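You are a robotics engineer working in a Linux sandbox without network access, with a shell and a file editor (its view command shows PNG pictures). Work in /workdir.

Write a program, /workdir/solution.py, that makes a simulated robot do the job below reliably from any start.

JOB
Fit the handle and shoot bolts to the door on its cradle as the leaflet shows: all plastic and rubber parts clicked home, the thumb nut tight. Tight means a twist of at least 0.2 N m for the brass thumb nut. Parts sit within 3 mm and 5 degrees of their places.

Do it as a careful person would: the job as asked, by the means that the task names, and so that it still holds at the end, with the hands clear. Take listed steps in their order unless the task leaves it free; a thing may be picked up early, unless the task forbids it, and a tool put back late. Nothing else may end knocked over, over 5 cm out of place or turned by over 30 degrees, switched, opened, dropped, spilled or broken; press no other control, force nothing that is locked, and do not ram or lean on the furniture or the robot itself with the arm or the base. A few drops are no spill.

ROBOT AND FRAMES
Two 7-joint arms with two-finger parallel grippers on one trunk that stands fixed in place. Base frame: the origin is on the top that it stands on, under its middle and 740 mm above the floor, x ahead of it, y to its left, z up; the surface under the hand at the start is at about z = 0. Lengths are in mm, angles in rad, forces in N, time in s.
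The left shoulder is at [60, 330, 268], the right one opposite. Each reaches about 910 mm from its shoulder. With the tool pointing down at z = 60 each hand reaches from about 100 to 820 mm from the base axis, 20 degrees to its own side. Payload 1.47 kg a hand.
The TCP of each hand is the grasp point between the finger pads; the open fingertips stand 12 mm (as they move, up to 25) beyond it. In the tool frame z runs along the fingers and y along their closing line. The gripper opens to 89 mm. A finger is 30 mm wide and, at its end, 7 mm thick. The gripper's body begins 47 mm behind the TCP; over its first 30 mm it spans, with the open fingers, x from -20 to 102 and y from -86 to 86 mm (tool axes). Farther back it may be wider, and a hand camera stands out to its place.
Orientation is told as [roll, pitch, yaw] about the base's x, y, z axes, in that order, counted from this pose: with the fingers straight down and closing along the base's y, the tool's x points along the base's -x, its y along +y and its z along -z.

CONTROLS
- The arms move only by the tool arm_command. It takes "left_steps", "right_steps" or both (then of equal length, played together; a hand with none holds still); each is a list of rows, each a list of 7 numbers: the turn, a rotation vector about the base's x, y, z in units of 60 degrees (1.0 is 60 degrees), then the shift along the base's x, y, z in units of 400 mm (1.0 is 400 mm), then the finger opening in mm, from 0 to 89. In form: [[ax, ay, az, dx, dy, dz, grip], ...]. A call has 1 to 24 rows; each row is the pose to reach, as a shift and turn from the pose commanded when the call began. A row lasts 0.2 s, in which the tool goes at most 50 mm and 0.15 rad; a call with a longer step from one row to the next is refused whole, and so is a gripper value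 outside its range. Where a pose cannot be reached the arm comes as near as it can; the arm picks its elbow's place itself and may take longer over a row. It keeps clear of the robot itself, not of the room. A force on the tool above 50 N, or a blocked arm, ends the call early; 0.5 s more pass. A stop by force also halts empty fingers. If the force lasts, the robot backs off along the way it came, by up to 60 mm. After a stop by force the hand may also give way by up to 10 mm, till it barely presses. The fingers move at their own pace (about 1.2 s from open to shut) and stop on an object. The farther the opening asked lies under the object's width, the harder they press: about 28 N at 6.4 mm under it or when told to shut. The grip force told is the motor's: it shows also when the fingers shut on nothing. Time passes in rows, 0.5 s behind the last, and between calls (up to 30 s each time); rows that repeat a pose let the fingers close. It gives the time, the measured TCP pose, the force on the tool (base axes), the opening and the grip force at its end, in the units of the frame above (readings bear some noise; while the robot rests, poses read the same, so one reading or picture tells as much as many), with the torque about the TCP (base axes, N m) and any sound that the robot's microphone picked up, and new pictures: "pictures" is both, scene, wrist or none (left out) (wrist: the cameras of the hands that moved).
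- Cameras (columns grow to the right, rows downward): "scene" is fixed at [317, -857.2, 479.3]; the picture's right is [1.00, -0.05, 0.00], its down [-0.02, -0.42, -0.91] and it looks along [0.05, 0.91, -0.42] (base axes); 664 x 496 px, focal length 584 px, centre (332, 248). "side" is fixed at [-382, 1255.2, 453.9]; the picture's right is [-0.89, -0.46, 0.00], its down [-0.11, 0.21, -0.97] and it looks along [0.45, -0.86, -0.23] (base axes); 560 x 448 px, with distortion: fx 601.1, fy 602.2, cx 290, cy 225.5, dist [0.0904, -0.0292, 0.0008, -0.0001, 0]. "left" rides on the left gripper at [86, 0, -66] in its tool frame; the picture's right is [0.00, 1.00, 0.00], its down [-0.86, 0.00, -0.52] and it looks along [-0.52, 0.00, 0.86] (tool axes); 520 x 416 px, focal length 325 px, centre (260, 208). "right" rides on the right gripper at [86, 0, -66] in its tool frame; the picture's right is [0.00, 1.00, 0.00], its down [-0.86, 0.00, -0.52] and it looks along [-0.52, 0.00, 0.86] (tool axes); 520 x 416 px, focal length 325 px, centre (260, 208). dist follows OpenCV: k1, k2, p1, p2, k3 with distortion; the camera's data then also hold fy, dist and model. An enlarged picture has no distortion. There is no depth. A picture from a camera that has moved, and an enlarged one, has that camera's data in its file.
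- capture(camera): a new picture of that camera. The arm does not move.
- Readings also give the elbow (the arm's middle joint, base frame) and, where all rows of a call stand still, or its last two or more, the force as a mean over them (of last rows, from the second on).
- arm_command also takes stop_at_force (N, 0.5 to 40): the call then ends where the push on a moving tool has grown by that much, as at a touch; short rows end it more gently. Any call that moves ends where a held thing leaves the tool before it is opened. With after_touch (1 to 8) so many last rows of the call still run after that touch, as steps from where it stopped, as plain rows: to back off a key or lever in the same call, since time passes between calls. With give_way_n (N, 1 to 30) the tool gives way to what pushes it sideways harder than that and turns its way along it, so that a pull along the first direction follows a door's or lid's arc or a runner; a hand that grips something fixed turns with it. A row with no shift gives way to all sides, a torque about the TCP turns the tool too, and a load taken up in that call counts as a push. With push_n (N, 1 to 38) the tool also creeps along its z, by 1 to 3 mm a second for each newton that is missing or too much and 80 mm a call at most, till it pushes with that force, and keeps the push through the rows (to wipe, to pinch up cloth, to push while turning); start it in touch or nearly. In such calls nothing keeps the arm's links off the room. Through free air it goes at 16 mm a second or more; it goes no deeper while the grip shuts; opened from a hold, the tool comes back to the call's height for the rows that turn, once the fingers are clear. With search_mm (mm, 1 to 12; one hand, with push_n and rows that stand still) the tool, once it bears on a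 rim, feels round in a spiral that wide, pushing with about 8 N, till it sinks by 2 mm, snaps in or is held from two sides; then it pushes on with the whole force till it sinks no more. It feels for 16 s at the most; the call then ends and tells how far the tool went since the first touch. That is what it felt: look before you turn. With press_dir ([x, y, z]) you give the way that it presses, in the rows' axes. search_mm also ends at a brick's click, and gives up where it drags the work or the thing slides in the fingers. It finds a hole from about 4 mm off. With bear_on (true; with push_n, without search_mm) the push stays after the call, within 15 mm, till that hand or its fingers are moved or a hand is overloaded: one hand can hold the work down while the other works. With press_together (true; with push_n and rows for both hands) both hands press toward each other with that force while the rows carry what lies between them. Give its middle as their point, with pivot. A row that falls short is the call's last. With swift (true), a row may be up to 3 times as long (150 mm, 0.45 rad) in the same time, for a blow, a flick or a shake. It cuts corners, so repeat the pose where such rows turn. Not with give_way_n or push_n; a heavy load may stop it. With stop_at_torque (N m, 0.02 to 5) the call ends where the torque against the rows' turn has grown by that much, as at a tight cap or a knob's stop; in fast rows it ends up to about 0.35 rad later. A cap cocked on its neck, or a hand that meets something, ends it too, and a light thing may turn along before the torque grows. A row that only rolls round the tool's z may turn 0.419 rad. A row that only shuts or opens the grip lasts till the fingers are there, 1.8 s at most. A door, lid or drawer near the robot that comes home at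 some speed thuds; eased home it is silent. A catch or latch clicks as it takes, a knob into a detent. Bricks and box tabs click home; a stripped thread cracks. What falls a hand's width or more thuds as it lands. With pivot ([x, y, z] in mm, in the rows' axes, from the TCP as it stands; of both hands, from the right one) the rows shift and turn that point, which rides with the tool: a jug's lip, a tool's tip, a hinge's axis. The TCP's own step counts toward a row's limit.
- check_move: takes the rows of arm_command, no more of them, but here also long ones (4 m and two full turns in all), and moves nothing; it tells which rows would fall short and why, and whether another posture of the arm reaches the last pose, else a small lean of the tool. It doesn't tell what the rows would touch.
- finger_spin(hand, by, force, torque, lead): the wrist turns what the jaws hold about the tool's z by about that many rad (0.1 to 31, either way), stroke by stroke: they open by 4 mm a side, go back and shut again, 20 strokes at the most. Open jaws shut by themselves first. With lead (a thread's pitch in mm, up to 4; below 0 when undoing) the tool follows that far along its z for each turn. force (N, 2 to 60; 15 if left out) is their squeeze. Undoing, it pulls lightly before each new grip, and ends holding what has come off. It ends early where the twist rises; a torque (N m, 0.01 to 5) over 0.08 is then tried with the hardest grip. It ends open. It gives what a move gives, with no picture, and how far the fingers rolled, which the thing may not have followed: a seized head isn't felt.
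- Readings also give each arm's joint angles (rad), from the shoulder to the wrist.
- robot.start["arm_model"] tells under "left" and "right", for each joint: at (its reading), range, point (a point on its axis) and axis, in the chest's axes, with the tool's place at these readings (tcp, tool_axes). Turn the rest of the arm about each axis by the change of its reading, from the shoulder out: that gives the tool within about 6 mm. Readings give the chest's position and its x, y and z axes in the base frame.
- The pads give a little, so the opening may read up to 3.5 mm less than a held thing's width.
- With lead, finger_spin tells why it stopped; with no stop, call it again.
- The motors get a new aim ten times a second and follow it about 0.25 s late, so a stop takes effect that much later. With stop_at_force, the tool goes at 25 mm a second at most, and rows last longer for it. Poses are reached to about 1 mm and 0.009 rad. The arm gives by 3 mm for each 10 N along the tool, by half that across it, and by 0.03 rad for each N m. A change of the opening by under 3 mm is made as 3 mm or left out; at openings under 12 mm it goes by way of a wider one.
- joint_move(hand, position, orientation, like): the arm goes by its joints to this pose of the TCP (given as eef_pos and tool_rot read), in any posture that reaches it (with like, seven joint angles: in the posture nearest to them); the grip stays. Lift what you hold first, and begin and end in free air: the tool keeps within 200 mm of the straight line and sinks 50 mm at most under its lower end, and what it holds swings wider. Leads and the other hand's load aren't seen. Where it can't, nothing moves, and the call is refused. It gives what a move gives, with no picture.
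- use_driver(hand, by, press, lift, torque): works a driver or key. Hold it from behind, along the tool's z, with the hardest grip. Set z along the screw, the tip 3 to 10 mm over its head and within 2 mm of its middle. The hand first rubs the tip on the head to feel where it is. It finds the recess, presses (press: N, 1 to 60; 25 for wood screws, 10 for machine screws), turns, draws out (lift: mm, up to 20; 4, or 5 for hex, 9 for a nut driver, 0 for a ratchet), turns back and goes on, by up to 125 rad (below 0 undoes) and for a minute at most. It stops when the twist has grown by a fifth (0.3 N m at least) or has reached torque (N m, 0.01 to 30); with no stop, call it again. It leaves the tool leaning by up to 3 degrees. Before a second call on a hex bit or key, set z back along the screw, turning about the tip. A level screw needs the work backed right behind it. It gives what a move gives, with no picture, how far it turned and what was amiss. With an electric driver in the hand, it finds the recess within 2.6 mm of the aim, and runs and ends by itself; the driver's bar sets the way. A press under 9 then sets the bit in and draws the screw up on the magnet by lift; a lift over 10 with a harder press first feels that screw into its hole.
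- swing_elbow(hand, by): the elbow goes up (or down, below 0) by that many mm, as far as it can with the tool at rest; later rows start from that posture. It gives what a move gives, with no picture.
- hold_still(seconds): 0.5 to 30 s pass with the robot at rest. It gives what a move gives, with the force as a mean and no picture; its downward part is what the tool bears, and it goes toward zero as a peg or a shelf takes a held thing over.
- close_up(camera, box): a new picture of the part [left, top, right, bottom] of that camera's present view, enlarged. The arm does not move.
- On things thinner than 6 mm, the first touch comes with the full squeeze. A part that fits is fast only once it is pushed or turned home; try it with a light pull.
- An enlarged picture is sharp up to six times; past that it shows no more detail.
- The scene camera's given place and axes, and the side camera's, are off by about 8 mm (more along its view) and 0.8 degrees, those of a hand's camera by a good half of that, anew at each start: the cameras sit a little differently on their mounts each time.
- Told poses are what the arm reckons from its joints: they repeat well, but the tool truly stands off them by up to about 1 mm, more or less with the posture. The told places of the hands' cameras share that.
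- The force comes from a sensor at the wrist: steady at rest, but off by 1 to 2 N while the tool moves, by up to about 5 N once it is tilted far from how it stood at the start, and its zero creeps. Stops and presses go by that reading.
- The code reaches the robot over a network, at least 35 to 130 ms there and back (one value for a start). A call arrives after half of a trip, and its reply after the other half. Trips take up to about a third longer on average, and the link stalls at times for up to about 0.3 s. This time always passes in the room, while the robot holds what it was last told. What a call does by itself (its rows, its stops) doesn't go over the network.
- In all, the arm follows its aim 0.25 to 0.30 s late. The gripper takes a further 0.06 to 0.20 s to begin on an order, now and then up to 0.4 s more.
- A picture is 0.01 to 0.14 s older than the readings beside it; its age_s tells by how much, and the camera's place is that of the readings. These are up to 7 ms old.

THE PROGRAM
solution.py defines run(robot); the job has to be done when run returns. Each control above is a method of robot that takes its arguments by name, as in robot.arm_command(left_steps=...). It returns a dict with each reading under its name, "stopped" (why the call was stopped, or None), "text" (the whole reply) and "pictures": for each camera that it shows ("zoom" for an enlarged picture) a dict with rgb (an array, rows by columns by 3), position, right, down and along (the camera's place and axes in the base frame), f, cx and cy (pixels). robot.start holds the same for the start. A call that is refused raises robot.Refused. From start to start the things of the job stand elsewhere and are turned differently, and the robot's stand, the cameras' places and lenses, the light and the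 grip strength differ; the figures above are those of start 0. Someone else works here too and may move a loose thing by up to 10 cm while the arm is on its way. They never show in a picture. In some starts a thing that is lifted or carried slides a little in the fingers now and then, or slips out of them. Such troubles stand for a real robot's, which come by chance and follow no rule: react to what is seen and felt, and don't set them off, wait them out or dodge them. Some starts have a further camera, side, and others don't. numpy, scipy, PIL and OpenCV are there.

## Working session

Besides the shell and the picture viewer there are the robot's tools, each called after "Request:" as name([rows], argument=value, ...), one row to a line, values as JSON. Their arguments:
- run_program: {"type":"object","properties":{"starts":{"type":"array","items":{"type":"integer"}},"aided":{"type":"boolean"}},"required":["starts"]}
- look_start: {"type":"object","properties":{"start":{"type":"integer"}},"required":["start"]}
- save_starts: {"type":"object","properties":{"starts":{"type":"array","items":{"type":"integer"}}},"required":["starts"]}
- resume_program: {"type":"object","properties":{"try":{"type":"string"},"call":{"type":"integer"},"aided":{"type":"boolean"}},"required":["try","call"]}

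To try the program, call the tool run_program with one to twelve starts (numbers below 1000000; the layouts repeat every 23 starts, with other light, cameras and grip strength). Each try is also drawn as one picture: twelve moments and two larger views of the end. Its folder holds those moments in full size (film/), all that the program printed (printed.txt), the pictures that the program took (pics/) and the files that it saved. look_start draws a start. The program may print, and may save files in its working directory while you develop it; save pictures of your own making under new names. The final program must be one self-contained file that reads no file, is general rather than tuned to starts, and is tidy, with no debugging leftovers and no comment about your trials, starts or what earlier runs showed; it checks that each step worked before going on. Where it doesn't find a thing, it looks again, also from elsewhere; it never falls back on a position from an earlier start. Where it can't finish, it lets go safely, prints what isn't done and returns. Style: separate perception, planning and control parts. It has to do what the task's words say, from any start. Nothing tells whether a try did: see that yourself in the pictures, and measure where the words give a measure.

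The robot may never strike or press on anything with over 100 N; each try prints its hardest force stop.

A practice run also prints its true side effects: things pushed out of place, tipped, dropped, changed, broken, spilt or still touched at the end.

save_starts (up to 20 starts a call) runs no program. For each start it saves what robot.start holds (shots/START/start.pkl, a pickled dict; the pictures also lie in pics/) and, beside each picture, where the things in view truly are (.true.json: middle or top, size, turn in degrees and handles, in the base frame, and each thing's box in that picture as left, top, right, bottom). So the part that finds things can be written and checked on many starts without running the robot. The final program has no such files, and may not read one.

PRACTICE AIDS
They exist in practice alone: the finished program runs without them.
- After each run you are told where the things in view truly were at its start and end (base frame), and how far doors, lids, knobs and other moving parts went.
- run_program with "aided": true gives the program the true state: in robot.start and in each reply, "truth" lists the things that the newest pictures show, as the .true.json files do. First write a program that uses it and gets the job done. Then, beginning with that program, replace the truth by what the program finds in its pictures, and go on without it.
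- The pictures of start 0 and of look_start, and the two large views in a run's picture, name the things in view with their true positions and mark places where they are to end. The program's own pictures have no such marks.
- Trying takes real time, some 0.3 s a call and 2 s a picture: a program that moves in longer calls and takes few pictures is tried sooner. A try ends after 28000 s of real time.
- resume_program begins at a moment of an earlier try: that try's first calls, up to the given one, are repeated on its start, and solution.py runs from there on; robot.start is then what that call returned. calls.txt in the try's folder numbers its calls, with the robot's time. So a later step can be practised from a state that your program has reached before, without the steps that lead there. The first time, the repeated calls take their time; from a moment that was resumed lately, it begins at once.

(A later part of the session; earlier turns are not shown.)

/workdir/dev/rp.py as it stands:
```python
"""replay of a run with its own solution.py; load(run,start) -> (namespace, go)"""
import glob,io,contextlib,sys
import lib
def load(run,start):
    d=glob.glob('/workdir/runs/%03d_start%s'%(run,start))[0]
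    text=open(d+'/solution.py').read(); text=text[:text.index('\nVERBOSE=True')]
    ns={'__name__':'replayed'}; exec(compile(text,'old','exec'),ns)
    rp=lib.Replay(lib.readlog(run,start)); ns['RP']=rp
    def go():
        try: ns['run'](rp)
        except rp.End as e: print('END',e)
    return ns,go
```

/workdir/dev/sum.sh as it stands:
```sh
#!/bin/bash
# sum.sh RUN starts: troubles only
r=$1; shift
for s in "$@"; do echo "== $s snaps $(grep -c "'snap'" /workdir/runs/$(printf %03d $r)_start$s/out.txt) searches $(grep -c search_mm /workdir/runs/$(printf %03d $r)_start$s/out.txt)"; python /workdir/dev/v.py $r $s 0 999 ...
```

Request:
run_program(starts=[67,77,85,86,87,88,91,92,94,95,96,97])

```text
start 67: the program ran to its end; ended at 1677 s after 714 calls; force stops 0; side effects: none; picture: runs/053_start67/film.png
truly, at the start (base frame, mm): door handle middle [600.0, 68.0, 43.0], turned 168.0 degrees; loft door panel middle [445.0, -172.0, 13.0], turned -91.0 degrees; bolt crank middle [144.0, 9.0, 8.0], turned -178.0 degrees; shoot bolt middle [325.0, 111.0, 19.0], turned -6.0 degrees; shoot bolt middle [320.0, 65.0, 19.0], turned -6.0 degrees; spindle washer middle [410.0, -436.0, 23.0], turned -90.0 degrees; spindle bush middle [250.0, -636.0, 7.0], turned 139.0 degrees; push-on clip middle [158.0, -411.0, 6.0], turned 127.0 degrees; door buffer middle [150.0, -575.0, 8.0], turned 138.0 degrees; push-on clip middle [480.0, -392.0, 6.0], turned -174.0 degrees; door buffer middle [199.0, -637.0, 8.0], turned 0.0 degrees; bolt guide middle [505.0, -519.0, 7.0], turned -6.0 degrees; bolt guide middle [169.0, -310.0, 7.0], turned -26.0 degrees; bolt guide middle [497.0, -454.0, 7.0], turned 90.0 degrees; bolt guide middle [105.0, -519.0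, 7.0], turned -22.0 degrees; brass thumb nut middle [365.0, -644.0, 7.0], turned 154.0 degrees
truly, at the end (base frame, mm): door handle middle [260.0, -206.0, 55.0], turned -90.0 degrees; loft door panel middle [279.0, -175.0, 65.0], turned -90.0 degrees; bolt crank middle [260.0, -175.0, 74.0], turned 89.0 degrees; shoot bolt middle [281.0, -269.0, 72.0], turned -90.0 degrees; shoot bolt middle [240.0, -80.0, 72.0], turned 90.0 degrees; spindle washer middle [260.0, -175.0, 83.0], turned -47.0 degrees; spindle bush middle [260.0, -175.0, 60.0], turned 152.0 degrees; push-on clip middle [240.0, -174.0, 80.0], turned 176.0 degrees; door buffer middle [322.0, -325.0, 69.0], turned 156.0 degrees; push-on clip middle [280.0, -175.0, 80.0], turned -115.0 degrees; door buffer middle [321.0, -25.0, 69.0], turned 168.0 degrees; bolt guide middle [240.0, -35.0, 73.0], turned 90.0 degrees; bolt guide middle [281.0, -315.0, 73.0], turned 90.0 degrees; bolt guide middle [280.0, -245.0, 73.0], turned -91.0 degrees; bolt guide middle [240.0, -105.0, 73.0], turned -89.0 degrees; brass thumb nut middle [260.0, -175.0, 91.0], turned -104.0 degrees

END calls 714 sim 1676.9 real 2311 cpu 194

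start 77: the program ran to its end; ended at 1648 s after 676 calls; force stops 0; side effects: none; picture: runs/053_start77/film.png
truly, at the start (base frame, mm): door handle middle [640.0, -65.0, 43.0], turned 100.0 degrees; loft door panel middle [453.0, -408.0, 13.0], turned -87.0 degrees; bolt crank middle [428.0, -25.0, 8.0], turned 10.0 degrees; shoot bolt middle [189.0, -77.0, 19.0], turned -3.0 degrees; shoot bolt middle [186.0, -123.0, 19.0], turned -3.0 degrees; spindle washer middle [410.0, -636.0, 23.0], turned -90.0 degrees; spindle bush middle [65.0, -691.0, 7.0], turned -51.0 degrees; push-on clip middle [233.0, -345.0, 18.0], turned -66.0 degrees; door buffer middle [123.0, -454.0, 8.0], turned 8.0 degrees; push-on clip middle [253.0, -407.0, 18.0], turned -56.0 degrees; door buffer middle [162.0, -585.0, 8.0], turned -92.0 degrees; bolt guide middle [430.0, -820.0, 7.0], turned -83.0 degrees; bolt guide middle [69.0, -749.0, 7.0], turned -72.0 degrees; bolt guide middle [155.0, -852.0, 7.0], turned 2.0 degrees; bolt guide middle [520.0, -704.0, 7.0], turned 152.0 degrees; brass thumb nut middle [380.0, -706.0, 21.0], turned -141.0 degrees
truly, at the end (base frame, mm): door handle middle [260.0, -406.0, 55.0], turned -90.0 degrees; loft door panel middle [279.0, -375.0, 65.0], turned -90.0 degrees; bolt crank middle [261.0, -375.0, 74.0], turned -91.0 degrees; shoot bolt middle [281.0, -470.0, 72.0], turned -90.0 degrees; shoot bolt middle [241.0, -281.0, 72.0], turned 90.0 degrees; spindle washer middle [261.0, -375.0, 83.0], turned -136.0 degrees; spindle bush middle [261.0, -375.0, 59.0], turned -6.0 degrees; push-on clip middle [241.0, -375.0, 80.0], turned -109.0 degrees; door buffer middle [322.0, -225.0, 69.0], turned -149.0 degrees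; push-on clip middle [281.0, -375.0, 80.0], turned -31.0 degrees; door buffer middle [322.0, -525.0, 69.0], turned -94.0 degrees; bolt guide middle [241.0, -235.0, 73.0], turned -90.0 degrees; bolt guide middle [281.0, -515.0, 73.0], turned -91.0 degrees; bolt guide middle [281.0, -445.0, 73.0], turned -90.0 degrees; bolt guide middle [241.0, -305.0, 73.0], turned -90.0 degrees; brass thumb nut middle [260.0, -375.0, 91.0], turned -54.0 degrees

END calls 676 sim 1648.1 real 2218 cpu 172

start 85: the program ran to its end; ended at 1635 s after 735 calls; force stops 0; side effects: none; picture: runs/053_start85/film.png
truly, at the start (base frame, mm): door handle middle [458.0, -49.0, 43.0], turned -166.0 degrees; loft door panel middle [455.0, -366.0, 13.0], turned -90.0 degrees; bolt crank middle [172.0, -1.0, 8.0], turned -171.0 degrees; shoot bolt middle [286.0, -72.0, 19.0], turned -3.0 degrees; shoot bolt middle [283.0, -117.0, 19.0], turned -3.0 degrees; spindle washer middle [410.0, -636.0, 23.0], turned -90.0 degrees; spindle bush middle [252.0, -599.0, 9.0], turned 74.0 degrees; push-on clip middle [273.0, -314.0, 18.0], turned 89.0 degrees; door buffer middle [474.0, -762.0, 8.0], turned -130.0 degrees; push-on clip middle [96.0, -682.0, 6.0], turned -178.0 degrees; door buffer middle [191.0, -609.0, 11.0], turned 168.0 degrees; bolt guide middle [227.0, -823.0, 7.0], turned -140.0 degrees; bolt guide middle [148.0, -512.0, 7.0], turned 32.0 degrees; bolt guide middle [494.0, -662.0, 7.0], turned 130.0 degrees; bolt guide middle [42.0, -499.0, 7.0], turned -107.0 degrees; brass thumb nut middle [254.0, -731.0, 21.0], turned 43.0 degrees
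truly, at the end (base frame, mm): door handle middle [260.0, -406.0, 55.0], turned -90.0 degrees; loft door panel middle [279.0, -375.0, 65.0], turned -90.0 degrees; bolt crank middle [260.0, -375.0, 74.0], turned 90.0 degrees; shoot bolt middle [241.0, -280.0, 72.0], turned 90.0 degrees; shoot bolt middle [281.0, -469.0, 72.0], turned -90.0 degrees; spindle washer middle [260.0, -375.0, 83.0], turned -180.0 degrees; spindle bush middle [260.0, -375.0, 59.0], turned 59.0 degrees; push-on clip middle [240.0, -375.0, 80.0], turned -90.0 degrees; door buffer middle [322.0, -524.0, 69.0], turned -155.0 degrees; push-on clip middle [280.0, -374.0, 80.0], turned -42.0 degrees; door buffer middle [321.0, -224.0, 69.0], turned 72.0 degrees; bolt guide middle [281.0, -515.0, 73.0], turned -90.0 degrees; bolt guide middle [240.0, -305.0, 73.0], turned -91.0 degrees; bolt guide middle [240.0, -235.0, 73.0], turned -90.0 degrees; bolt guide middle [281.0, -445.0, 73.0], turned -90.0 degrees; brass thumb nut middle [260.0, -375.0, 91.0], turned 70.0 degrees

END calls 735 sim 1635.1 real 2299 cpu 188

start 86: the program ran to its end; ended at 1572 s after 698 calls; force stops 0; side effects: none; picture: runs/053_start86/film.png
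truly, at the start (base frame, mm): door handle middle [490.0, 415.0, 43.0], turned -70.0 degrees; loft door panel middle [459.0, 128.0, 13.0], turned -90.0 degrees; bolt crank middle [313.0, 501.0, 8.0], turned 6.0 degrees; shoot bolt middle [267.0, 427.0, 19.0], turned -1.0 degrees; shoot bolt middle [267.0, 381.0, 19.0], turned -1.0 degrees; spindle washer middle [410.0, -136.0, 23.0], turned -90.0 degrees; spindle bush middle [340.0, -92.0, 7.0], turned -18.0 degrees; push-on clip middle [293.0, -101.0, 6.0], turned -127.0 degrees; door buffer middle [487.0, -154.0, 8.0], turned 73.0 degrees; push-on clip middle [505.0, -81.0, 6.0], turned 10.0 degrees; door buffer middle [152.0, -34.0, 8.0], turned -35.0 degrees; bolt guide middle [316.0, -298.0, 7.0], turned -57.0 degrees; bolt guide middle [480.0, -280.0, 7.0], turned 134.0 degrees; bolt guide middle [32.0, -126.0, 7.0], turned 16.0 degrees; bolt guide middle [121.0, -214.0, 7.0], turned -88.0 degrees; brass thumb nut middle [320.0, 19.0, 19.0], turned -147.0 degrees
truly, at the end (base frame, mm): door handle middle [260.0, 94.0, 55.0], turned -90.0 degrees; loft door panel middle [278.0, 126.0, 65.0], turned -90.0 degrees; bolt crank middle [260.0, 126.0, 74.0], turned -91.0 degrees; shoot bolt middle [239.0, 221.0, 72.0], turned 90.0 degrees; shoot bolt middle [280.0, 31.0, 72.0], turned -90.0 degrees; spindle washer middle [260.0, 126.0, 83.0], turned -119.0 degrees; push-on clip middle [280.0, 125.0, 80.0], turned -35.0 degrees; door buffer middle [321.0, -24.0, 69.0], turned 50.0 degrees; push-on clip middle [240.0, 126.0, 80.0], turned 75.0 degrees; door buffer middle [320.0, 276.0, 69.0], turned 106.0 degrees; bolt guide middle [239.0, 266.0, 73.0], turned 89.0 degrees; bolt guide middle [239.0, 196.0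, 73.0], turned 89.0 degrees; bolt guide middle [280.0, -14.0, 73.0], turned -90.0 degrees; bolt guide middle [280.0, 56.0, 73.0], turned 90.0 degrees; brass thumb nut middle [260.0, 125.0, 91.0], turned -91.0 degrees; board of pegs middle [225.0, -925.0, 7.0], turned -90.0 degrees

END calls 698 sim 1571.9 real 2257 cpu 200

start 87: the program ran to its end; ended at 1586 s after 764 calls; force stops 0; side effects: none; picture: runs/053_start87/film.png
truly, at the start (base frame, mm): door handle middle [483.0, -39.0, 43.0], turned 163.0 degrees; loft door panel middle [454.0, -375.0, 13.0], turned -90.0 degrees; bolt crank middle [462.0, -121.0, 8.0], turned 72.0 degrees; shoot bolt middle [306.0, -68.0, 19.0], turned -14.0 degrees; shoot bolt middle [295.0, -112.0, 19.0], turned -14.0 degrees; spindle washer middle [426.0, -655.0, 23.0], turned -89.0 degrees; spindle bush middle [63.0, -760.0, 7.0], turned -81.0 degrees; push-on clip middle [243.0, -789.0, 20.0], turned 59.0 degrees; door buffer middle [556.0, -718.0, 8.0], turned -86.0 degrees; push-on clip middle [107.0, -585.0, 6.0], turned 126.0 degrees; door buffer middle [245.0, -870.0, 8.0], turned 31.0 degrees; bolt guide middle [158.0, -545.0, 7.0], turned -112.0 degrees; bolt guide middle [456.0, -593.0, 7.0], turned -1.0 degrees; bolt guide middle [125.0, -460.0, 7.0], turned 41.0 degrees; bolt guide middle [47.0, -663.0, 7.0], turned 15.0 degrees; brass thumb nut middle [237.0, -476.0, 19.0], turned 89.0 degrees
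truly, at the end (base frame, mm): door handle middle [260.0, -406.0, 55.0], turned -90.0 degrees; loft door panel middle [279.0, -374.0, 65.0], turned -90.0 degrees; bolt crank middle [260.0, -374.0, 74.0], turned -90.0 degrees; shoot bolt middle [240.0, -280.0, 72.0], turned 90.0 degrees; shoot bolt middle [280.0, -469.0, 72.0], turned -90.0 degrees; spindle washer middle [260.0, -374.0, 83.0], turned -154.0 degrees; spindle bush middle [260.0, -374.0, 60.0], turned -65.0 degrees; push-on clip middle [240.0, -374.0, 80.0], turned 147.0 degrees; door buffer middle [321.0, -524.0, 69.0], turned -139.0 degrees; push-on clip middle [280.0, -374.0, 80.0], turned 137.0 degrees; door buffer middle [321.0, -224.0, 69.0], turned -176.0 degrees; bolt guide middle [240.0, -234.0, 73.0], turned 89.0 degrees; bolt guide middle [280.0, -444.0, 73.0], turned -91.0 degrees; bolt guide middle [240.0, -304.0, 73.0], turned 89.0 degrees; bolt guide middle [280.0, -514.0, 73.0], turned -90.0 degrees; brass thumb nut middle [260.0, -375.0, 91.0], turned 57.0 degrees

END calls 764 sim 1585.5 real 2243 cpu 173

start 88: the program ran to its end; ended at 1579 s after 685 calls; force stops 0; side effects: none; picture: runs/053_start88/film.png
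truly, at the start (base frame, mm): door handle middle [568.0, 458.0, 43.0], turned -180.0 degrees; loft door panel middle [439.0, 151.0, 13.0], turned -88.0 degrees; bolt crank middle [206.0, 462.0, 8.0], turned 8.0 degrees; shoot bolt middle [398.0, 447.0, 19.0], turned -7.0 degrees; shoot bolt middle [393.0, 401.0, 19.0], turned -7.0 degrees; spindle washer middle [453.0, -151.0, 23.0], turned -89.0 degrees; spindle bush middle [416.0, -95.0, 7.0], turned -88.0 degrees; push-on clip middle [302.0, 13.0, 18.0], turned -8.0 degrees; door buffer middle [150.0, -117.0, 8.0], turned 161.0 degrees; push-on clip middle [419.0, -331.0, 6.0], turned -83.0 degrees; door buffer middle [495.0, -69.0, 8.0], turned 89.0 degrees; bolt guide middle [164.0, 126.0, 7.0], turned 158.0 degrees; bolt guide middle [531.0, -255.0, 7.0], turned 160.0 degrees; bolt guide middle [90.0, 87.0, 7.0], turned 31.0 degrees; bolt guide middle [46.0, -92.0, 7.0], turned 162.0 degrees; brass thumb nut middle [309.0, -325.0, 7.0], turned 170.0 degrees
truly, at the end (base frame, mm): door handle middle [260.0, 94.0, 55.0], turned -90.0 degrees; loft door panel middle [278.0, 125.0, 65.0], turned -90.0 degrees; bolt crank middle [260.0, 125.0, 74.0], turned -90.0 degrees; shoot bolt middle [240.0, 220.0, 72.0], turned 90.0 degrees; shoot bolt middle [279.0, 31.0, 72.0], turned -90.0 degrees; spindle washer middle [260.0, 126.0, 83.0], turned -44.0 degrees; spindle bush middle [260.0, 125.0, 60.0], turned -8.0 degrees; push-on clip middle [240.0, 125.0, 80.0], turned -77.0 degrees; door buffer middle [321.0, 275.0, 69.0], turned -154.0 degrees; push-on clip middle [280.0, 125.0, 80.0], turned 36.0 degrees; door buffer middle [320.0, -25.0, 69.0], turned 22.0 degrees; bolt guide middle [280.0, 55.0, 73.0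], turned -90.0 degrees; bolt guide middle [240.0, 265.0, 73.0], turned -90.0 degrees; bolt guide middle [240.0, 195.0, 73.0], turned 90.0 degrees; bolt guide middle [279.0, -15.0, 73.0], turned -90.0 degrees; brass thumb nut middle [260.0, 125.0, 91.0], turned 92.0 degrees

END calls 685 sim 1578.9 real 2285 cpu 198

start 91: the program ran to its end; ended at 1491 s after 604 calls; force stops 0; side effects: none; picture: runs/053_start91/film.png
truly, at the start (base frame, mm): door handle middle [584.0, 332.0, 43.0], turned 97.0 degrees; loft door panel middle [435.0, 48.0, 13.0], turned -90.0 degrees; bolt crank middle [318.0, 400.0, 8.0], turned -61.0 degrees; shoot bolt middle [292.0, 326.0, 19.0], turned 1.0 degrees; shoot bolt middle [293.0, 280.0, 19.0], turned 1.0 degrees; spindle washer middle [410.0, -236.0, 23.0], turned -90.0 degrees; spindle bush middle [515.0, -309.0, 7.0], turned -55.0 degrees; push-on clip middle [216.0, 0.0, 18.0], turned -82.0 degrees; door buffer middle [280.0, -422.0, 8.0], turned 109.0 degrees; push-on clip middle [434.0, -177.0, 6.0], turned 123.0 degrees; door buffer middle [212.0, -442.0, 8.0], turned 10.0 degrees; bolt guide middle [512.0, -378.0, 7.0], turned 127.0 degrees; bolt guide middle [168.0, -426.0, 7.0], turned -9.0 degrees; bolt guide middle [153.0, -96.0, 7.0], turned -107.0 degrees; bolt guide middle [501.0, -243.0, 7.0], turned -92.0 degrees; brass thumb nut middle [276.0, -227.0, 21.0], turned -155.0 degrees
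truly, at the end (base frame, mm): door handle middle [260.0, -7.0, 55.0], turned -90.0 degrees; loft door panel middle [279.0, 25.0, 65.0], turned -90.0 degrees; bolt crank middle [260.0, 25.0, 74.0], turned -91.0 degrees; shoot bolt middle [240.0, 120.0, 72.0], turned 90.0 degrees; shoot bolt middle [280.0, -70.0, 72.0], turned -90.0 degrees; spindle washer middle [260.0, 25.0, 83.0], turned -74.0 degrees; spindle bush middle [260.0, 25.0, 59.0], turned -86.0 degrees; push-on clip middle [240.0, 25.0, 80.0], turned -85.0 degrees; door buffer middle [321.0, -125.0, 69.0], turned -3.0 degrees; push-on clip middle [280.0, 25.0, 80.0], turned 95.0 degrees; door buffer middle [321.0, 175.0, 69.0], turned -154.0 degrees; bolt guide middle [280.0, -115.0, 73.0], turned -90.0 degrees; bolt guide middle [240.0, 95.0, 73.0], turned -89.0 degrees; bolt guide middle [280.0, -45.0, 73.0], turned -90.0 degrees; bolt guide middle [240.0, 165.0, 73.0], turned 90.0 degrees; brass thumb nut middle [260.0, 25.0, 91.0], turned -110.0 degrees

END calls 604 sim 1490.9 real 2096 cpu 157

start 92: the program ran to its end; ended at 1670 s after 706 calls; force stops 0; side effects: none; picture: runs/053_start92/film.png
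truly, at the start (base frame, mm): door handle middle [325.0, 512.0, 43.0], turned 21.0 degrees; loft door panel middle [448.0, 110.0, 13.0], turned -90.0 degrees; bolt crank middle [225.0, 416.0, 8.0], turned -103.0 degrees; shoot bolt middle [394.0, 435.0, 19.0], turned 0.0 degrees; shoot bolt middle [394.0, 389.0, 19.0], turned 0.0 degrees; spindle washer middle [394.0, -121.0, 23.0], turned -90.0 degrees; spindle bush middle [458.0, -162.0, 7.0], turned 166.0 degrees; push-on clip middle [297.0, -106.0, 20.0], turned 164.0 degrees; door buffer middle [116.0, 17.0, 8.0], turned 140.0 degrees; push-on clip middle [294.0, -357.0, 6.0], turned -27.0 degrees; door buffer middle [616.0, -235.0, 8.0], turned 57.0 degrees; bolt guide middle [224.0, -319.0, 7.0], turned -156.0 degrees; bolt guide middle [81.0, -98.0, 7.0], turned -98.0 degrees; bolt guide middle [425.0, -320.0, 7.0], turned -133.0 degrees; bolt guide middle [382.0, -269.0, 7.0], turned -118.0 degrees; brass thumb nut middle [457.0, -234.0, 7.0], turned 94.0 degrees
truly, at the end (base frame, mm): door handle middle [260.0, 93.0, 55.0], turned -90.0 degrees; loft door panel middle [279.0, 125.0, 65.0], turned -90.0 degrees; bolt crank middle [260.0, 125.0, 74.0], turned -90.0 degrees; shoot bolt middle [280.0, 31.0, 72.0], turned -90.0 degrees; shoot bolt middle [240.0, 220.0, 72.0], turned 90.0 degrees; spindle washer middle [260.0, 125.0, 83.0], turned -46.0 degrees; spindle bush middle [260.0, 125.0, 59.0], turned -132.0 degrees; push-on clip middle [280.0, 125.0, 80.0], turned -121.0 degrees; door buffer middle [321.0, 275.0, 69.0], turned -95.0 degrees; push-on clip middle [240.0, 125.0, 80.0], turned 8.0 degrees; door buffer middle [321.0, -25.0, 69.0], turned 168.0 degrees; bolt guide middle [280.0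, -15.0, 73.0], turned -90.0 degrees; bolt guide middle [240.0, 265.0, 73.0], turned -90.0 degrees; bolt guide middle [240.0, 195.0, 73.0], turned -90.0 degrees; bolt guide middle [280.0, 55.0, 73.0], turned 90.0 degrees; brass thumb nut middle [260.0, 125.0, 91.0], turned -176.0 degrees

END calls 706 sim 1670.1 real 2379 cpu 194

start 94: the program ran to its end; ended at 1677 s after 678 calls; force stops 0; side effects: none; picture: runs/053_start94/film.png
truly, at the start (base frame, mm): door handle middle [543.0, 363.0, 43.0], turned -163.0 degrees; loft door panel middle [444.0, 34.0, 13.0], turned -91.0 degrees; bolt crank middle [129.0, 45.0, 8.0], turned -171.0 degrees; shoot bolt middle [283.0, 308.0, 19.0], turned -1.0 degrees; shoot bolt middle [282.0, 262.0, 19.0], turned -1.0 degrees; spindle washer middle [432.0, -238.0, 23.0], turned -93.0 degrees; spindle bush middle [508.0, -320.0, 7.0], turned -103.0 degrees; push-on clip middle [172.0, -275.0, 6.0], turned -169.0 degrees; door buffer middle [577.0, -259.0, 8.0], turned 154.0 degrees; push-on clip middle [326.0, -457.0, 6.0], turned -100.0 degrees; door buffer middle [154.0, -100.0, 8.0], turned -167.0 degrees; bolt guide middle [101.0, -63.0, 7.0], turned 167.0 degrees; bolt guide middle [426.0, -459.0, 7.0], turned 70.0 degrees; bolt guide middle [104.0, -144.0, 7.0], turned 97.0 degrees; bolt guide middle [179.0, -5.0, 7.0], turned -12.0 degrees; brass thumb nut middle [502.0, -258.0, 7.0], turned 110.0 degrees
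truly, at the end (base frame, mm): door handle middle [260.0, -6.0, 55.0], turned -90.0 degrees; loft door panel middle [279.0, 25.0, 65.0], turned -90.0 degrees; bolt crank middle [261.0, 25.0, 74.0], turned 88.0 degrees; shoot bolt middle [280.0, -69.0, 72.0], turned -90.0 degrees; shoot bolt middle [241.0, 120.0, 72.0], turned 90.0 degrees; spindle washer middle [261.0, 25.0, 83.0], turned 24.0 degrees; spindle bush middle [261.0, 25.0, 60.0], turned -71.0 degrees; push-on clip middle [281.0, 25.0, 80.0], turned 158.0 degrees; door buffer middle [322.0, -125.0, 69.0], turned 33.0 degrees; push-on clip middle [241.0, 26.0, 80.0], turned 35.0 degrees; door buffer middle [321.0, 175.0, 69.0], turned 165.0 degrees; bolt guide middle [281.0, -45.0, 73.0], turned 90.0 degrees; bolt guide middle [240.0, 165.0, 73.0], turned -90.0 degrees; bolt guide middle [241.0, 95.0, 73.0], turned -90.0 degrees; bolt guide middle [281.0, -115.0, 73.0], turned 90.0 degrees; brass thumb nut middle [260.0, 25.0, 91.0], turned 151.0 degrees

END calls 678 sim 1677.0 real 2204 cpu 183

start 95: the program ran to its end; ended at 1506 s after 642 calls; force stops 0; side effects: none; picture: runs/053_start95/film.png
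truly, at the start (base frame, mm): door handle middle [541.0, 484.0, 43.0], turned -56.0 degrees; loft door panel middle [445.0, 77.0, 13.0], turned -92.0 degrees; bolt crank middle [557.0, 379.0, 8.0], turned 17.0 degrees; shoot bolt middle [253.0, 424.0, 19.0], turned -8.0 degrees; shoot bolt middle [246.0, 378.0, 19.0], turned -8.0 degrees; spindle washer middle [432.0, -169.0, 23.0], turned -90.0 degrees; spindle bush middle [275.0, -384.0, 7.0], turned 129.0 degrees; push-on clip middle [289.0, -271.0, 20.0], turned -27.0 degrees; door buffer middle [411.0, -363.0, 8.0], turned 159.0 degrees; push-on clip middle [175.0, -301.0, 6.0], turned -57.0 degrees; door buffer middle [257.0, -334.0, 8.0], turned 80.0 degrees; bolt guide middle [557.0, -189.0, 7.0], turned 117.0 degrees; bolt guide middle [131.0, 121.0, 7.0], turned -99.0 degrees; bolt guide middle [112.0, -7.0, 7.0], turned -156.0 degrees; bolt guide middle [573.0, -238.0, 7.0], turned 92.0 degrees; brass thumb nut middle [140.0, -107.0, 7.0], turned 164.0 degrees
truly, at the end (base frame, mm): door handle middle [260.0, 44.0, 55.0], turned -90.0 degrees; loft door panel middle [278.0, 76.0, 65.0], turned -90.0 degrees; bolt crank middle [260.0, 76.0, 74.0], turned -90.0 degrees; shoot bolt middle [280.0, -19.0, 72.0], turned -90.0 degrees; shoot bolt middle [239.0, 170.0, 72.0], turned 90.0 degrees; spindle washer middle [260.0, 76.0, 83.0], turned -121.0 degrees; spindle bush middle [260.0, 76.0, 59.0], turned 159.0 degrees; push-on clip middle [240.0, 76.0, 80.0], turned 22.0 degrees; door buffer middle [321.0, -74.0, 69.0], turned -38.0 degrees; push-on clip middle [280.0, 76.0, 80.0], turned -73.0 degrees; door buffer middle [320.0, 226.0, 69.0], turned -147.0 degrees; bolt guide middle [239.0, 216.0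, 73.0], turned 90.0 degrees; bolt guide middle [280.0, 6.0, 73.0], turned 90.0 degrees; bolt guide middle [280.0, -64.0, 73.0], turned 90.0 degrees; bolt guide middle [240.0, 146.0, 73.0], turned 90.0 degrees; brass thumb nut middle [260.0, 75.0, 91.0], turned 120.0 degrees

END calls 642 sim 1506.3 real 2155 cpu 186

start 96: the program did not end by itself; ended at 82 s after 59 calls; force stops 0; side effects: none; picture: runs/053_start96/film.png
truly, at the start (base frame, mm): door handle middle [465.0, -91.0, 43.0], turned -101.0 degrees; loft door panel middle [446.0, -357.0, 13.0], turned -88.0 degrees; bolt crank middle [132.0, -224.0, 8.0], turned -165.0 degrees; shoot bolt middle [310.0, -28.0, 19.0], turned 6.0 degrees; shoot bolt middle [315.0, -73.0, 19.0], turned 6.0 degrees; spindle washer middle [410.0, -636.0, 23.0], turned -90.0 degrees; spindle bush middle [525.0, -764.0, 7.0], turned -118.0 degrees; push-on clip middle [162.0, -697.0, 6.0], turned 87.0 degrees; door buffer middle [100.0, -764.0, 8.0], turned 108.0 degrees; push-on clip middle [484.0, -601.0, 6.0], turned -141.0 degrees; door buffer middle [357.0, -589.0, 8.0], turned -173.0 degrees; bolt guide middle [334.0, -826.0, 7.0], turned -52.0 degrees; bolt guide middle [414.0, -596.0, 7.0], turned 65.0 degrees; bolt guide middle [79.0, -598.0, 7.0], turned -136.0 degrees; bolt guide middle [20.0, -491.0, 7.0], turned -101.0 degrees; brass thumb nut middle [291.0, -521.0, 19.0], turned 145.0 degrees
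truly, at the end (base frame, mm): door handle middle [465.0, -91.0, 43.0], turned -101.0 degrees; loft door panel middle [446.0, -357.0, 13.0], turned -88.0 degrees; bolt crank middle [132.0, -224.0, 8.0], turned -165.0 degrees; shoot bolt middle [310.0, -28.0, 19.0], turned 6.0 degrees; shoot bolt middle [315.0, -73.0, 19.0], turned 6.0 degrees; spindle washer middle [410.0, -636.0, 23.0], turned -90.0 degrees; spindle bush middle [525.0, -764.0, 7.0], turned -118.0 degrees; push-on clip middle [162.0, -697.0, 6.0], turned 87.0 degrees; door buffer middle [100.0, -764.0, 8.0], turned 108.0 degrees; push-on clip middle [484.0, -601.0, 6.0], turned -141.0 degrees; door buffer middle [357.0, -589.0, 8.0], turned -173.0 degrees; bolt guide middle [334.0, -826.0, 7.0], turned -52.0 degrees; bolt guide middle [414.0, -596.0, 7.0], turned 65.0 degrees; bolt guide middle [79.0, -598.0, 7.0], turned -136.0 degrees; bolt guide middle [20.0, -491.0, 7.0], turned -101.0 degrees; brass thumb nut middle [291.0, -521.0, 19.0], turned 145.0 degrees

start 97: the program ran to its end; ended at 1724 s after 801 calls; force stops 0; side effects: none; picture: runs/053_start97/film.png
truly, at the start (base frame, mm): door handle middle [468.0, -45.0, 43.0], turned 94.0 degrees; loft door panel middle [454.0, -348.0, 13.0], turned -92.0 degrees; bolt crank middle [68.0, -101.0, 8.0], turned 112.0 degrees; shoot bolt middle [267.0, -66.0, 19.0], turned -1.0 degrees; shoot bolt middle [266.0, -112.0, 19.0], turned -1.0 degrees; spindle washer middle [410.0, -636.0, 23.0], turned -90.0 degrees; spindle bush middle [135.0, -667.0, 7.0], turned -103.0 degrees; push-on clip middle [430.0, -807.0, 6.0], turned 95.0 degrees; door buffer middle [166.0, -534.0, 8.0], turned 46.0 degrees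; push-on clip middle [452.0, -566.0, 6.0], turned -116.0 degrees; door buffer middle [531.0, -685.0, 8.0], turned 160.0 degrees; bolt guide middle [59.0, -490.0, 7.0], turned -139.0 degrees; bolt guide middle [49.0, -600.0, 7.0], turned -142.0 degrees; bolt guide middle [120.0, -468.0, 7.0], turned -7.0 degrees; bolt guide middle [35.0, -691.0, 7.0], turned -4.0 degrees; brass thumb nut middle [315.0, -474.0, 19.0], turned -119.0 degrees
truly, at the end (base frame, mm): door handle middle [260.0, -406.0, 55.0], turned -90.0 degrees; loft door panel middle [279.0, -374.0, 65.0], turned -90.0 degrees; bolt crank middle [261.0, -374.0, 74.0], turned 90.0 degrees; shoot bolt middle [281.0, -469.0, 72.0], turned -90.0 degrees; shoot bolt middle [241.0, -280.0, 72.0], turned 90.0 degrees; spindle washer middle [261.0, -374.0, 83.0], turned 60.0 degrees; spindle bush middle [261.0, -374.0, 59.0], turned -88.0 degrees; push-on clip middle [241.0, -374.0, 80.0], turned 103.0 degrees; door buffer middle [322.0, -524.0, 69.0], turned 87.0 degrees; push-on clip middle [281.0, -374.0, 80.0], turned -162.0 degrees; door buffer middle [322.0, -224.0, 69.0], turned 1.0 degrees; bolt guide middle [241.0, -234.0, 73.0], turned -90.0 degrees; bolt guide middle [281.0, -444.0, 73.0], turned -90.0 degrees; bolt guide middle [241.0, -304.0, 73.0], turned 90.0 degrees; bolt guide middle [281.0, -514.0, 73.0], turned -90.0 degrees; brass thumb nut middle [260.0, -375.0, 91.0], turned -16.0 degrees

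END calls 801 sim 1723.8 real 2374 cpu 197
```

```bash
cd /workdir; tail -15 runs/053_start96/printed.txt | cut -c1-200; ls runs/053_start96 | grep -v "^f[0-9]"; tail -8 runs/053_start96/out.txt | cut -c1-200; tail -3 runs/053_start96/calls.txt
```

```text
calls.txt
film
film.png
log.pkl
out.txt
pics
printed.txt
solution.py
  mount [ 0.17 -0.3  -0.12] [-0.25  4.87 -4.51] [442.8 -356.6 0.0 y1.4 t0.0] spread 0.38
  mount gain [1. 1. 1.]
  < calibrate [442.8 -356.6 0.0 y1.4 t0.0] 2.1s
  > best_fit [272.8 -371.6 0.0 y0.0 t0.0] = Fit([272.4 -374.1 0.0 y-0.2 t0.0] s0.43 n3636) f042_best_fit f043_best_fit
  > best_fit [512.4 -358.1 0.0 y0.0 t0.0] = Fit([541.6 -368.8 0.0 y1.2 t0.0] s0.50 n212) f044_best_fit f045_best_fit
  > best_fit [314.4 177.9 0.0 y0.0 t0.0] = Fit([315.0 176.8 -0.1 y-0.3 t0.0] s0.70 n426) f046_best_fit f047_best_fit
  > best_fit [259.4 -583.1 0.0 y2.9 t0.0] = Fit([318.9 -689.9 -0.0 y-0.6 t0.0] s0.50 n839) f048_best_fit f049_best_fit
  > best_fit [312.0 -49.1 0.0 y5.7 t0.0] = Fit([311.0 -49.8 -0.0 y6.2 t0.0] s0.53 n1167) f050_best_fit f051_best_fit
57 79.1 s close_up
58 81.8 s joint_move
59 81.9 s close_up
```

```bash
cd /workdir && bash dev/sum.sh 53 67 77 85 86 87 88 91 92 94 95 97 | grep -v "inspect False" | cut -c1-130 | head -90
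```

```text
== 67 snaps 9 searches 2
906 the right arm was stopped: stopped (right hand): the held thing left the tool; the commanded pose is now the measured one
1515 the thumb nut resists 0.27 N m, 0.4 mm above its seat
1575 the fingers did not shut on the buffer as they should
== 77 snaps 8 searches 2
#301 t784.3 arm_c {'push_n': 25, 'give_way_n': 2} r 231.1,-374.8,111.4 -0.003,-0.112,2.876 F-3.2,1.2,25.0 g0.0/22  {'heard': 'pop'
#302 t786.3 arm_c {'push_n': 37, 'give_way_n': 2} r 230.0,-374.6,110.0 0.003,-0.085,2.875 F-5.1,0.2,37.0 g0.0/22  {'heard': 'snap,
1422 the thumb nut resists 0.25 N m, 0.9 mm above its seat
== 85 snaps 10 searches 2
216   < lower False 0.0s
#317 t752.7 arm_c {'push_n': 25, 'give_way_n': 2} r 232.0,-371.3,111.4 0.0,-0.119,2.875 F-4.0,-0.2,25.5 g0.0/22  {'heard': 'pop'}
1052 the guide is not where it was seen
1220   < lower False 0.0s
1437 the thumb nut resists 0.27 N m, 0.1 mm above its seat
== 86 snaps 9 searches 2
1314 the thumb nut resists 0.29 N m, -0.1 mm above its seat
1457 the left hand did not get there: stopped in row 1 (left hand): the held thing left the tool; the commanded pose is now the me
== 87 snaps 9 searches 3
1102   < lower False 0.0s
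1318 the thumb nut resists 0.29 N m, -0.0 mm above its seat
      2 1416   < lower False 0.0s
== 88 snaps 9 searches 4
1401 the thumb nut resists 0.28 N m, -0.6 mm above its seat
== 91 snaps 9 searches 1
1354 the thumb nut resists 0.27 N m, 0.0 mm above its seat
== 92 snaps 9 searches 8
509 the fingers don't hold the shoot bolt as they should
1025 the right arm was stopped: stopped (right hand): the held thing left the tool; the commanded pose is now the measured one
1474 the thumb nut resists 0.27 N m, -0.3 mm above its seat
== 94 snaps 9 searches 1
1465 the thumb nut resists 0.31 N m, 0.7 mm above its seat
== 95 snaps 9 searches 0
379 the bush is not where it was seen
#280 t715.5 arm_c {'push_n': 25, 'give_way_n': 2} r 238.3,78.6,109.8 -0.011,-0.002,2.356 F-0.7,-2.2,24.2 g0.0/22  {'heard': 'snap,
1384 the thumb nut resists 0.25 N m, -0.4 mm above its seat
== 97 snaps 10 searches 1
#318 t750.9 arm_c {'push_n': 25, 'give_way_n': 2} r 232.6,-374.0,111.7 0.0,-0.12,2.878 F-5.3,1.4,25.9 g0.0/22  {'heard': 'pop'}
757   < press False 0.2s
757 the fingers can't get at the crank
776   < press False 0.2s
776 the fingers can't get at the crank
821   < press False 0.2s
821 the fingers can't get at the crank
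1166 the guide is not where it was seen
1507 the thumb nut resists 0.25 N m, -0.5 mm above its seat
1536 the right arm was stopped: stopped (right hand): the held thing left the tool; the commanded pose is now the measured one
```

```bash
cd /workdir/dev && export PYTHONPATH=.:$PYTHONPATH && ls -la ../runs/053_start96/{log.pkl,out.txt,printed.txt,calls.txt,solution.py}; free -g | head -2; nproc; cat > /tmp/r96.py <<'E'
import faulthandler; faulthandler.enable()
import rp,resource
ns,go=rp.load(53,96); go(); print('maxrss MB',resource.getrusage(0).ru_maxrss/1024)
E
time timeout 500 python /tmp/r96.py 2>&1 | tail -20 | cut -c1-200; dmesg 2>/dev/null | tail -3
```

```text
-rw-r--r-- 1 agent agent     1179 Jan  1  1970 ../runs/053_start96/calls.txt
-rw-r--r-- 1 agent agent 11009938 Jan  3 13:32 ../runs/053_start96/log.pkl
-rw-r--r-- 1 agent agent     7459 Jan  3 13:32 ../runs/053_start96/out.txt
-rw-r--r-- 1 agent agent        0 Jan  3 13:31 ../runs/053_start96/printed.txt
-rw-r--r-- 1 agent agent   155544 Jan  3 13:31 ../runs/053_start96/solution.py
               total        used        free      shared  buff/cache   available
Mem:               3           0           3           0           0           3
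2
done: look at the bench
END end of log
maxrss MB 461.171875
real	0m25.121s
user	0m30.022s
sys	0m0.709s
```

```bash
cd /workdir && python dev/v.py 53 97 738 880 2 | sed "s|'head pan, tilt': \[[^]]*\],* *||; s| {}||" | grep -v "close_\|joint\|seat shift\|> fit\|> pose" | sed 's/arm_c //; s/, .give_way_n.: 2//' | cut -c1-125 | head -64
```

```text
#311 t738.9  r 234.9,-374.6,104.9 0.0,-0.175,2.878 F-0.8,-0.1,0.3 g22.8/0
#312 t740.1  r 234.2,-374.3,159.3 0.002,-0.175,2.878 F-0.7,-0.1,0.0 g22.8/0
740 == press clip@[240.5 -376.0 75.7 y-105.1 t0.2] B[240.4 -376.0 74.0 y-0.1 t0.0]
740   < touch (right [232.2 -373.8 112.0 y-15.0 t172.0]) 0.1s
#315 t744.0  r 232.0,-374.1,167.1 0.002,-0.14,2.878 F-0.7,-0.1,0.0 g0.0/23
#316 t746.8 {saf: 5} r 232.5,-373.6,117.2 0.002,-0.141,2.878 F-0.6,-0.2,0.3 g0.0/23
#317 t748.8 {'push_n': 13} r 232.9,-373.2,112.9 0.002,-0.131,2.878 F-1.8,-0.4,10.9 g0.0/22
#318 t750.9 {'push_n': 25} r 232.6,-374.0,111.7 0.0,-0.12,2.878 F-5.3,1.4,25.9 g0.0/22  {'heard': 'pop'}
#319 t752.9 {'push_n': 37} r 231.0,-374.0,111.0 -0.002,-0.084,2.883 F-4.7,1.7,36.7 g0.0/22  {'heard': 'snap'}
#320 t754.2  r 230.8,-373.8,110.9 0.0,-0.08,2.88 F-6.1,0.1,43.2 g0.0/22
#321 t755.8  r 233.0,-374.0,113.3 -0.002,-0.115,2.882 F-1.0,-0.2,4.0 g0.0/22
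#322 t757.1  r 231.5,-374.4,167.2 -0.002,-0.117,2.882 F-0.6,-0.3,0.3 g0.0/22
757   < press False 0.2s
757 == press crank@[259.8 -375.9 66.0 y-179.7 t0.2] B[260.4 -375.7 66.0 y-179.7 t0.2]
757   < touch None 0.1s
757 the fingers can't get at the crank
757 == press clip@[240.5 -376.0 75.7 y-105.1 t0.2] B[240.4 -376.0 74.0 y-0.1 t0.0]
757   < touch (right [232.2 -378.2 112.0 y15.0 t172.0]) 0.1s
#324 t765.8 {saf: 5} r 232.3,-378.6,117.6 0.005,-0.14,-2.882 F-0.6,-0.1,0.4 g0.0/22
#325 t767.8 {'push_n': 13} r 232.5,-378.7,112.7 0.007,-0.133,-2.881 F-1.7,0.5,10.7 g0.0/22
#326 t769.9 {'push_n': 25} r 231.6,-378.3,111.8 0.01,-0.122,-2.881 F-2.2,0.0,22.7 g0.0/22
#327 t771.8 {'push_n': 37} r 230.7,-378.7,110.7 0.007,-0.092,-2.883 F-5.9,-0.2,39.2 g0.0/22
#328 t773.0  r 230.4,-378.7,110.5 0.009,-0.087,-2.884 F-4.5,1.0,41.1 g0.0/22
#329 t774.6  r 231.9,-379.6,113.0 -0.002,-0.118,-2.883 F-1.4,1.5,5.8 g0.0/23
#330 t775.8  r 230.9,-379.3,165.7 0.0,-0.12,-2.881 F-0.6,-0.3,-0.3 g0.0/22
776   < press False 0.2s
776 == press crank@[259.8 -375.9 66.0 y-179.7 t0.2] B[260.4 -375.7 66.0 y-179.7 t0.2]
776   < touch None 0.0s
776 the fingers can't get at the crank
  < journey (5.60 Grip(r [232.6 -378.2 103.1 y-165.0 t170.0] w14/30 room1.6 hold[0.0, 12.7, 2.2]) Grip(r [231.9 -378.1 103.9 
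#332 t785.0  r 232.8,-378.5,158.2 0.004,0.174,0.258 F-0.6,-0.2,0.2 g30.1/0
#334 t788.5 {saf: 5} r 233.3,-378.5,102.8 0.004,0.176,0.267 F-0.8,-0.1,0.4 g30.1/0
#335 t790.2  r 233.3,-378.5,102.9 0.004,0.176,0.267 F-0.7,0.0,0.3 g14.0/28
#336 t792.0 {saf: 4} r 233.7,-378.4,112.7 0.004,0.174,0.267 F-0.5,0.0,0.0 g14.0/17
#337 t793.0  r 233.4,-378.3,142.0 0.004,0.176,0.267 F-0.6,-0.3,0.0 g14.0/28
#338 t794.2  r 233.6,-378.5,172.6 0.004,0.174,0.267 F-0.7,0.0,0.0 g14.0/28
#340 t796.3  r 231.8,-377.8,133.7 -0.007,0.176,0.255 F-0.3,0.0,-0.3 g14.0/28
#342 t798.1  r 232.9,-378.5,122.3 0.007,0.173,0.258 F-0.8,0.1,0.1 g14.0/28
#343 t799.2 {saf: 3} r 233.7,-378.4,114.8 0.007,0.173,0.26 F-0.6,-0.1,0.3 g14.0/28
#344 t800.9 {saf: 3} r 233.7,-378.9,103.1 -0.002,0.175,0.258 F-0.9,0.3,1.0 g14.0/28 STOP 3 (right hand): F
#345 t802.1  r 233.6,-378.9,103.0 -0.002,0.175,0.258 F-0.8,0.0,0.1 g23.1/0
#346 t803.3  r 233.6,-378.8,157.6 -0.002,0.173,0.258 F-0.7,-0.1,-0.1 g23.1/0
803 == press clip@[242.0 -376.9 75.8 y104.9 t0.1] B[241.6 -376.8 74.0 y-0.1 t0.0]
803   < touch (right [235.7 -382.8 112.0 y-135.0 t172.0]) 0.1s
#349 t807.7  r 235.3,-382.6,167.1 0.002,0.139,0.784 F-0.7,0.1,0.1 g0.0/22
#350 t810.5 {saf: 5} r 236.2,-382.5,117.1 0.004,0.139,0.784 F-0.6,-0.1,0.3 g0.0/22
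#351 t812.4 {'push_n': 13} r 237.1,-382.2,112.6 -0.002,0.133,0.784 F-3.3,0.1,13.0 g0.0/22
#352 t814.4 {'push_n': 25} r 236.0,-382.2,111.9 -0.009,0.122,0.785 F-3.1,-0.9,24.3 g0.0/22
#353 t816.5 {'push_n': 37} r 235.0,-382.8,111.0 -0.007,0.096,0.792 F-3.7,0.8,35.6 g0.0/22
#354 t817.9  r 234.6,-382.6,110.7 -0.014,0.091,0.792 F-4.9,-1.2,43.2 g0.0/22
#355 t819.4  r 235.5,-383.9,112.8 0.012,0.114,0.794 F-0.8,3.0,5.3 g0.0/22
#356 t820.6  r 234.7,-384.2,166.0 0.009,0.119,0.792 F-0.5,0.4,0.2 g0.0/22
821   < press False 0.2s
821 == press crank@[259.8 -375.9 66.0 y-179.7 t0.2] B[261.6 -376.1 66.0 y-179.7 t0.2]
821   < touch None 0.0s
821 the fingers can't get at the crank
821 == press clip@[242.0 -376.9 75.8 y104.9 t0.1] B[241.6 -376.8 74.0 y-0.1 t0.0]
821   < touch (right [241.6 -376.8 110.5 y-90.0 t180.0]) 0.1s
#358 t826.5 {saf: 5} r 241.4,-376.9,115.5 0.0,-0.001,1.569 F-0.7,-0.2,0.2 g0.0/22
#359 t828.5 {'push_n': 13} r 242.0,-376.9,111.2 -0.005,0.002,1.569 F-3.1,-0.9,12.9 g0.0/22
#360 t830.5 {'push_n': 25} r 241.8,-377.0,110.0 -0.012,0.003,1.569 F-4.0,1.8,25.7 g0.0/22
#361 t831.7 {'push_n': 37} r 242.0,-376.2,109.9 -0.008,0.011,1.574 F-8.5,-0.8,37.0 g0.0/22  {'right hand out of reach, approa
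#362 t833.0  r 242.2,-376.2,109.4 -0.01,0.009,1.574 F-7.7,-0.8,35.9 g0.0/22  {'right hand out of reach, approached as far as 
#363 t834.5  r 244.8,-377.5,110.9 0.003,0.0,1.569 F-0.4,0.1,0.5 g0.0/22
```

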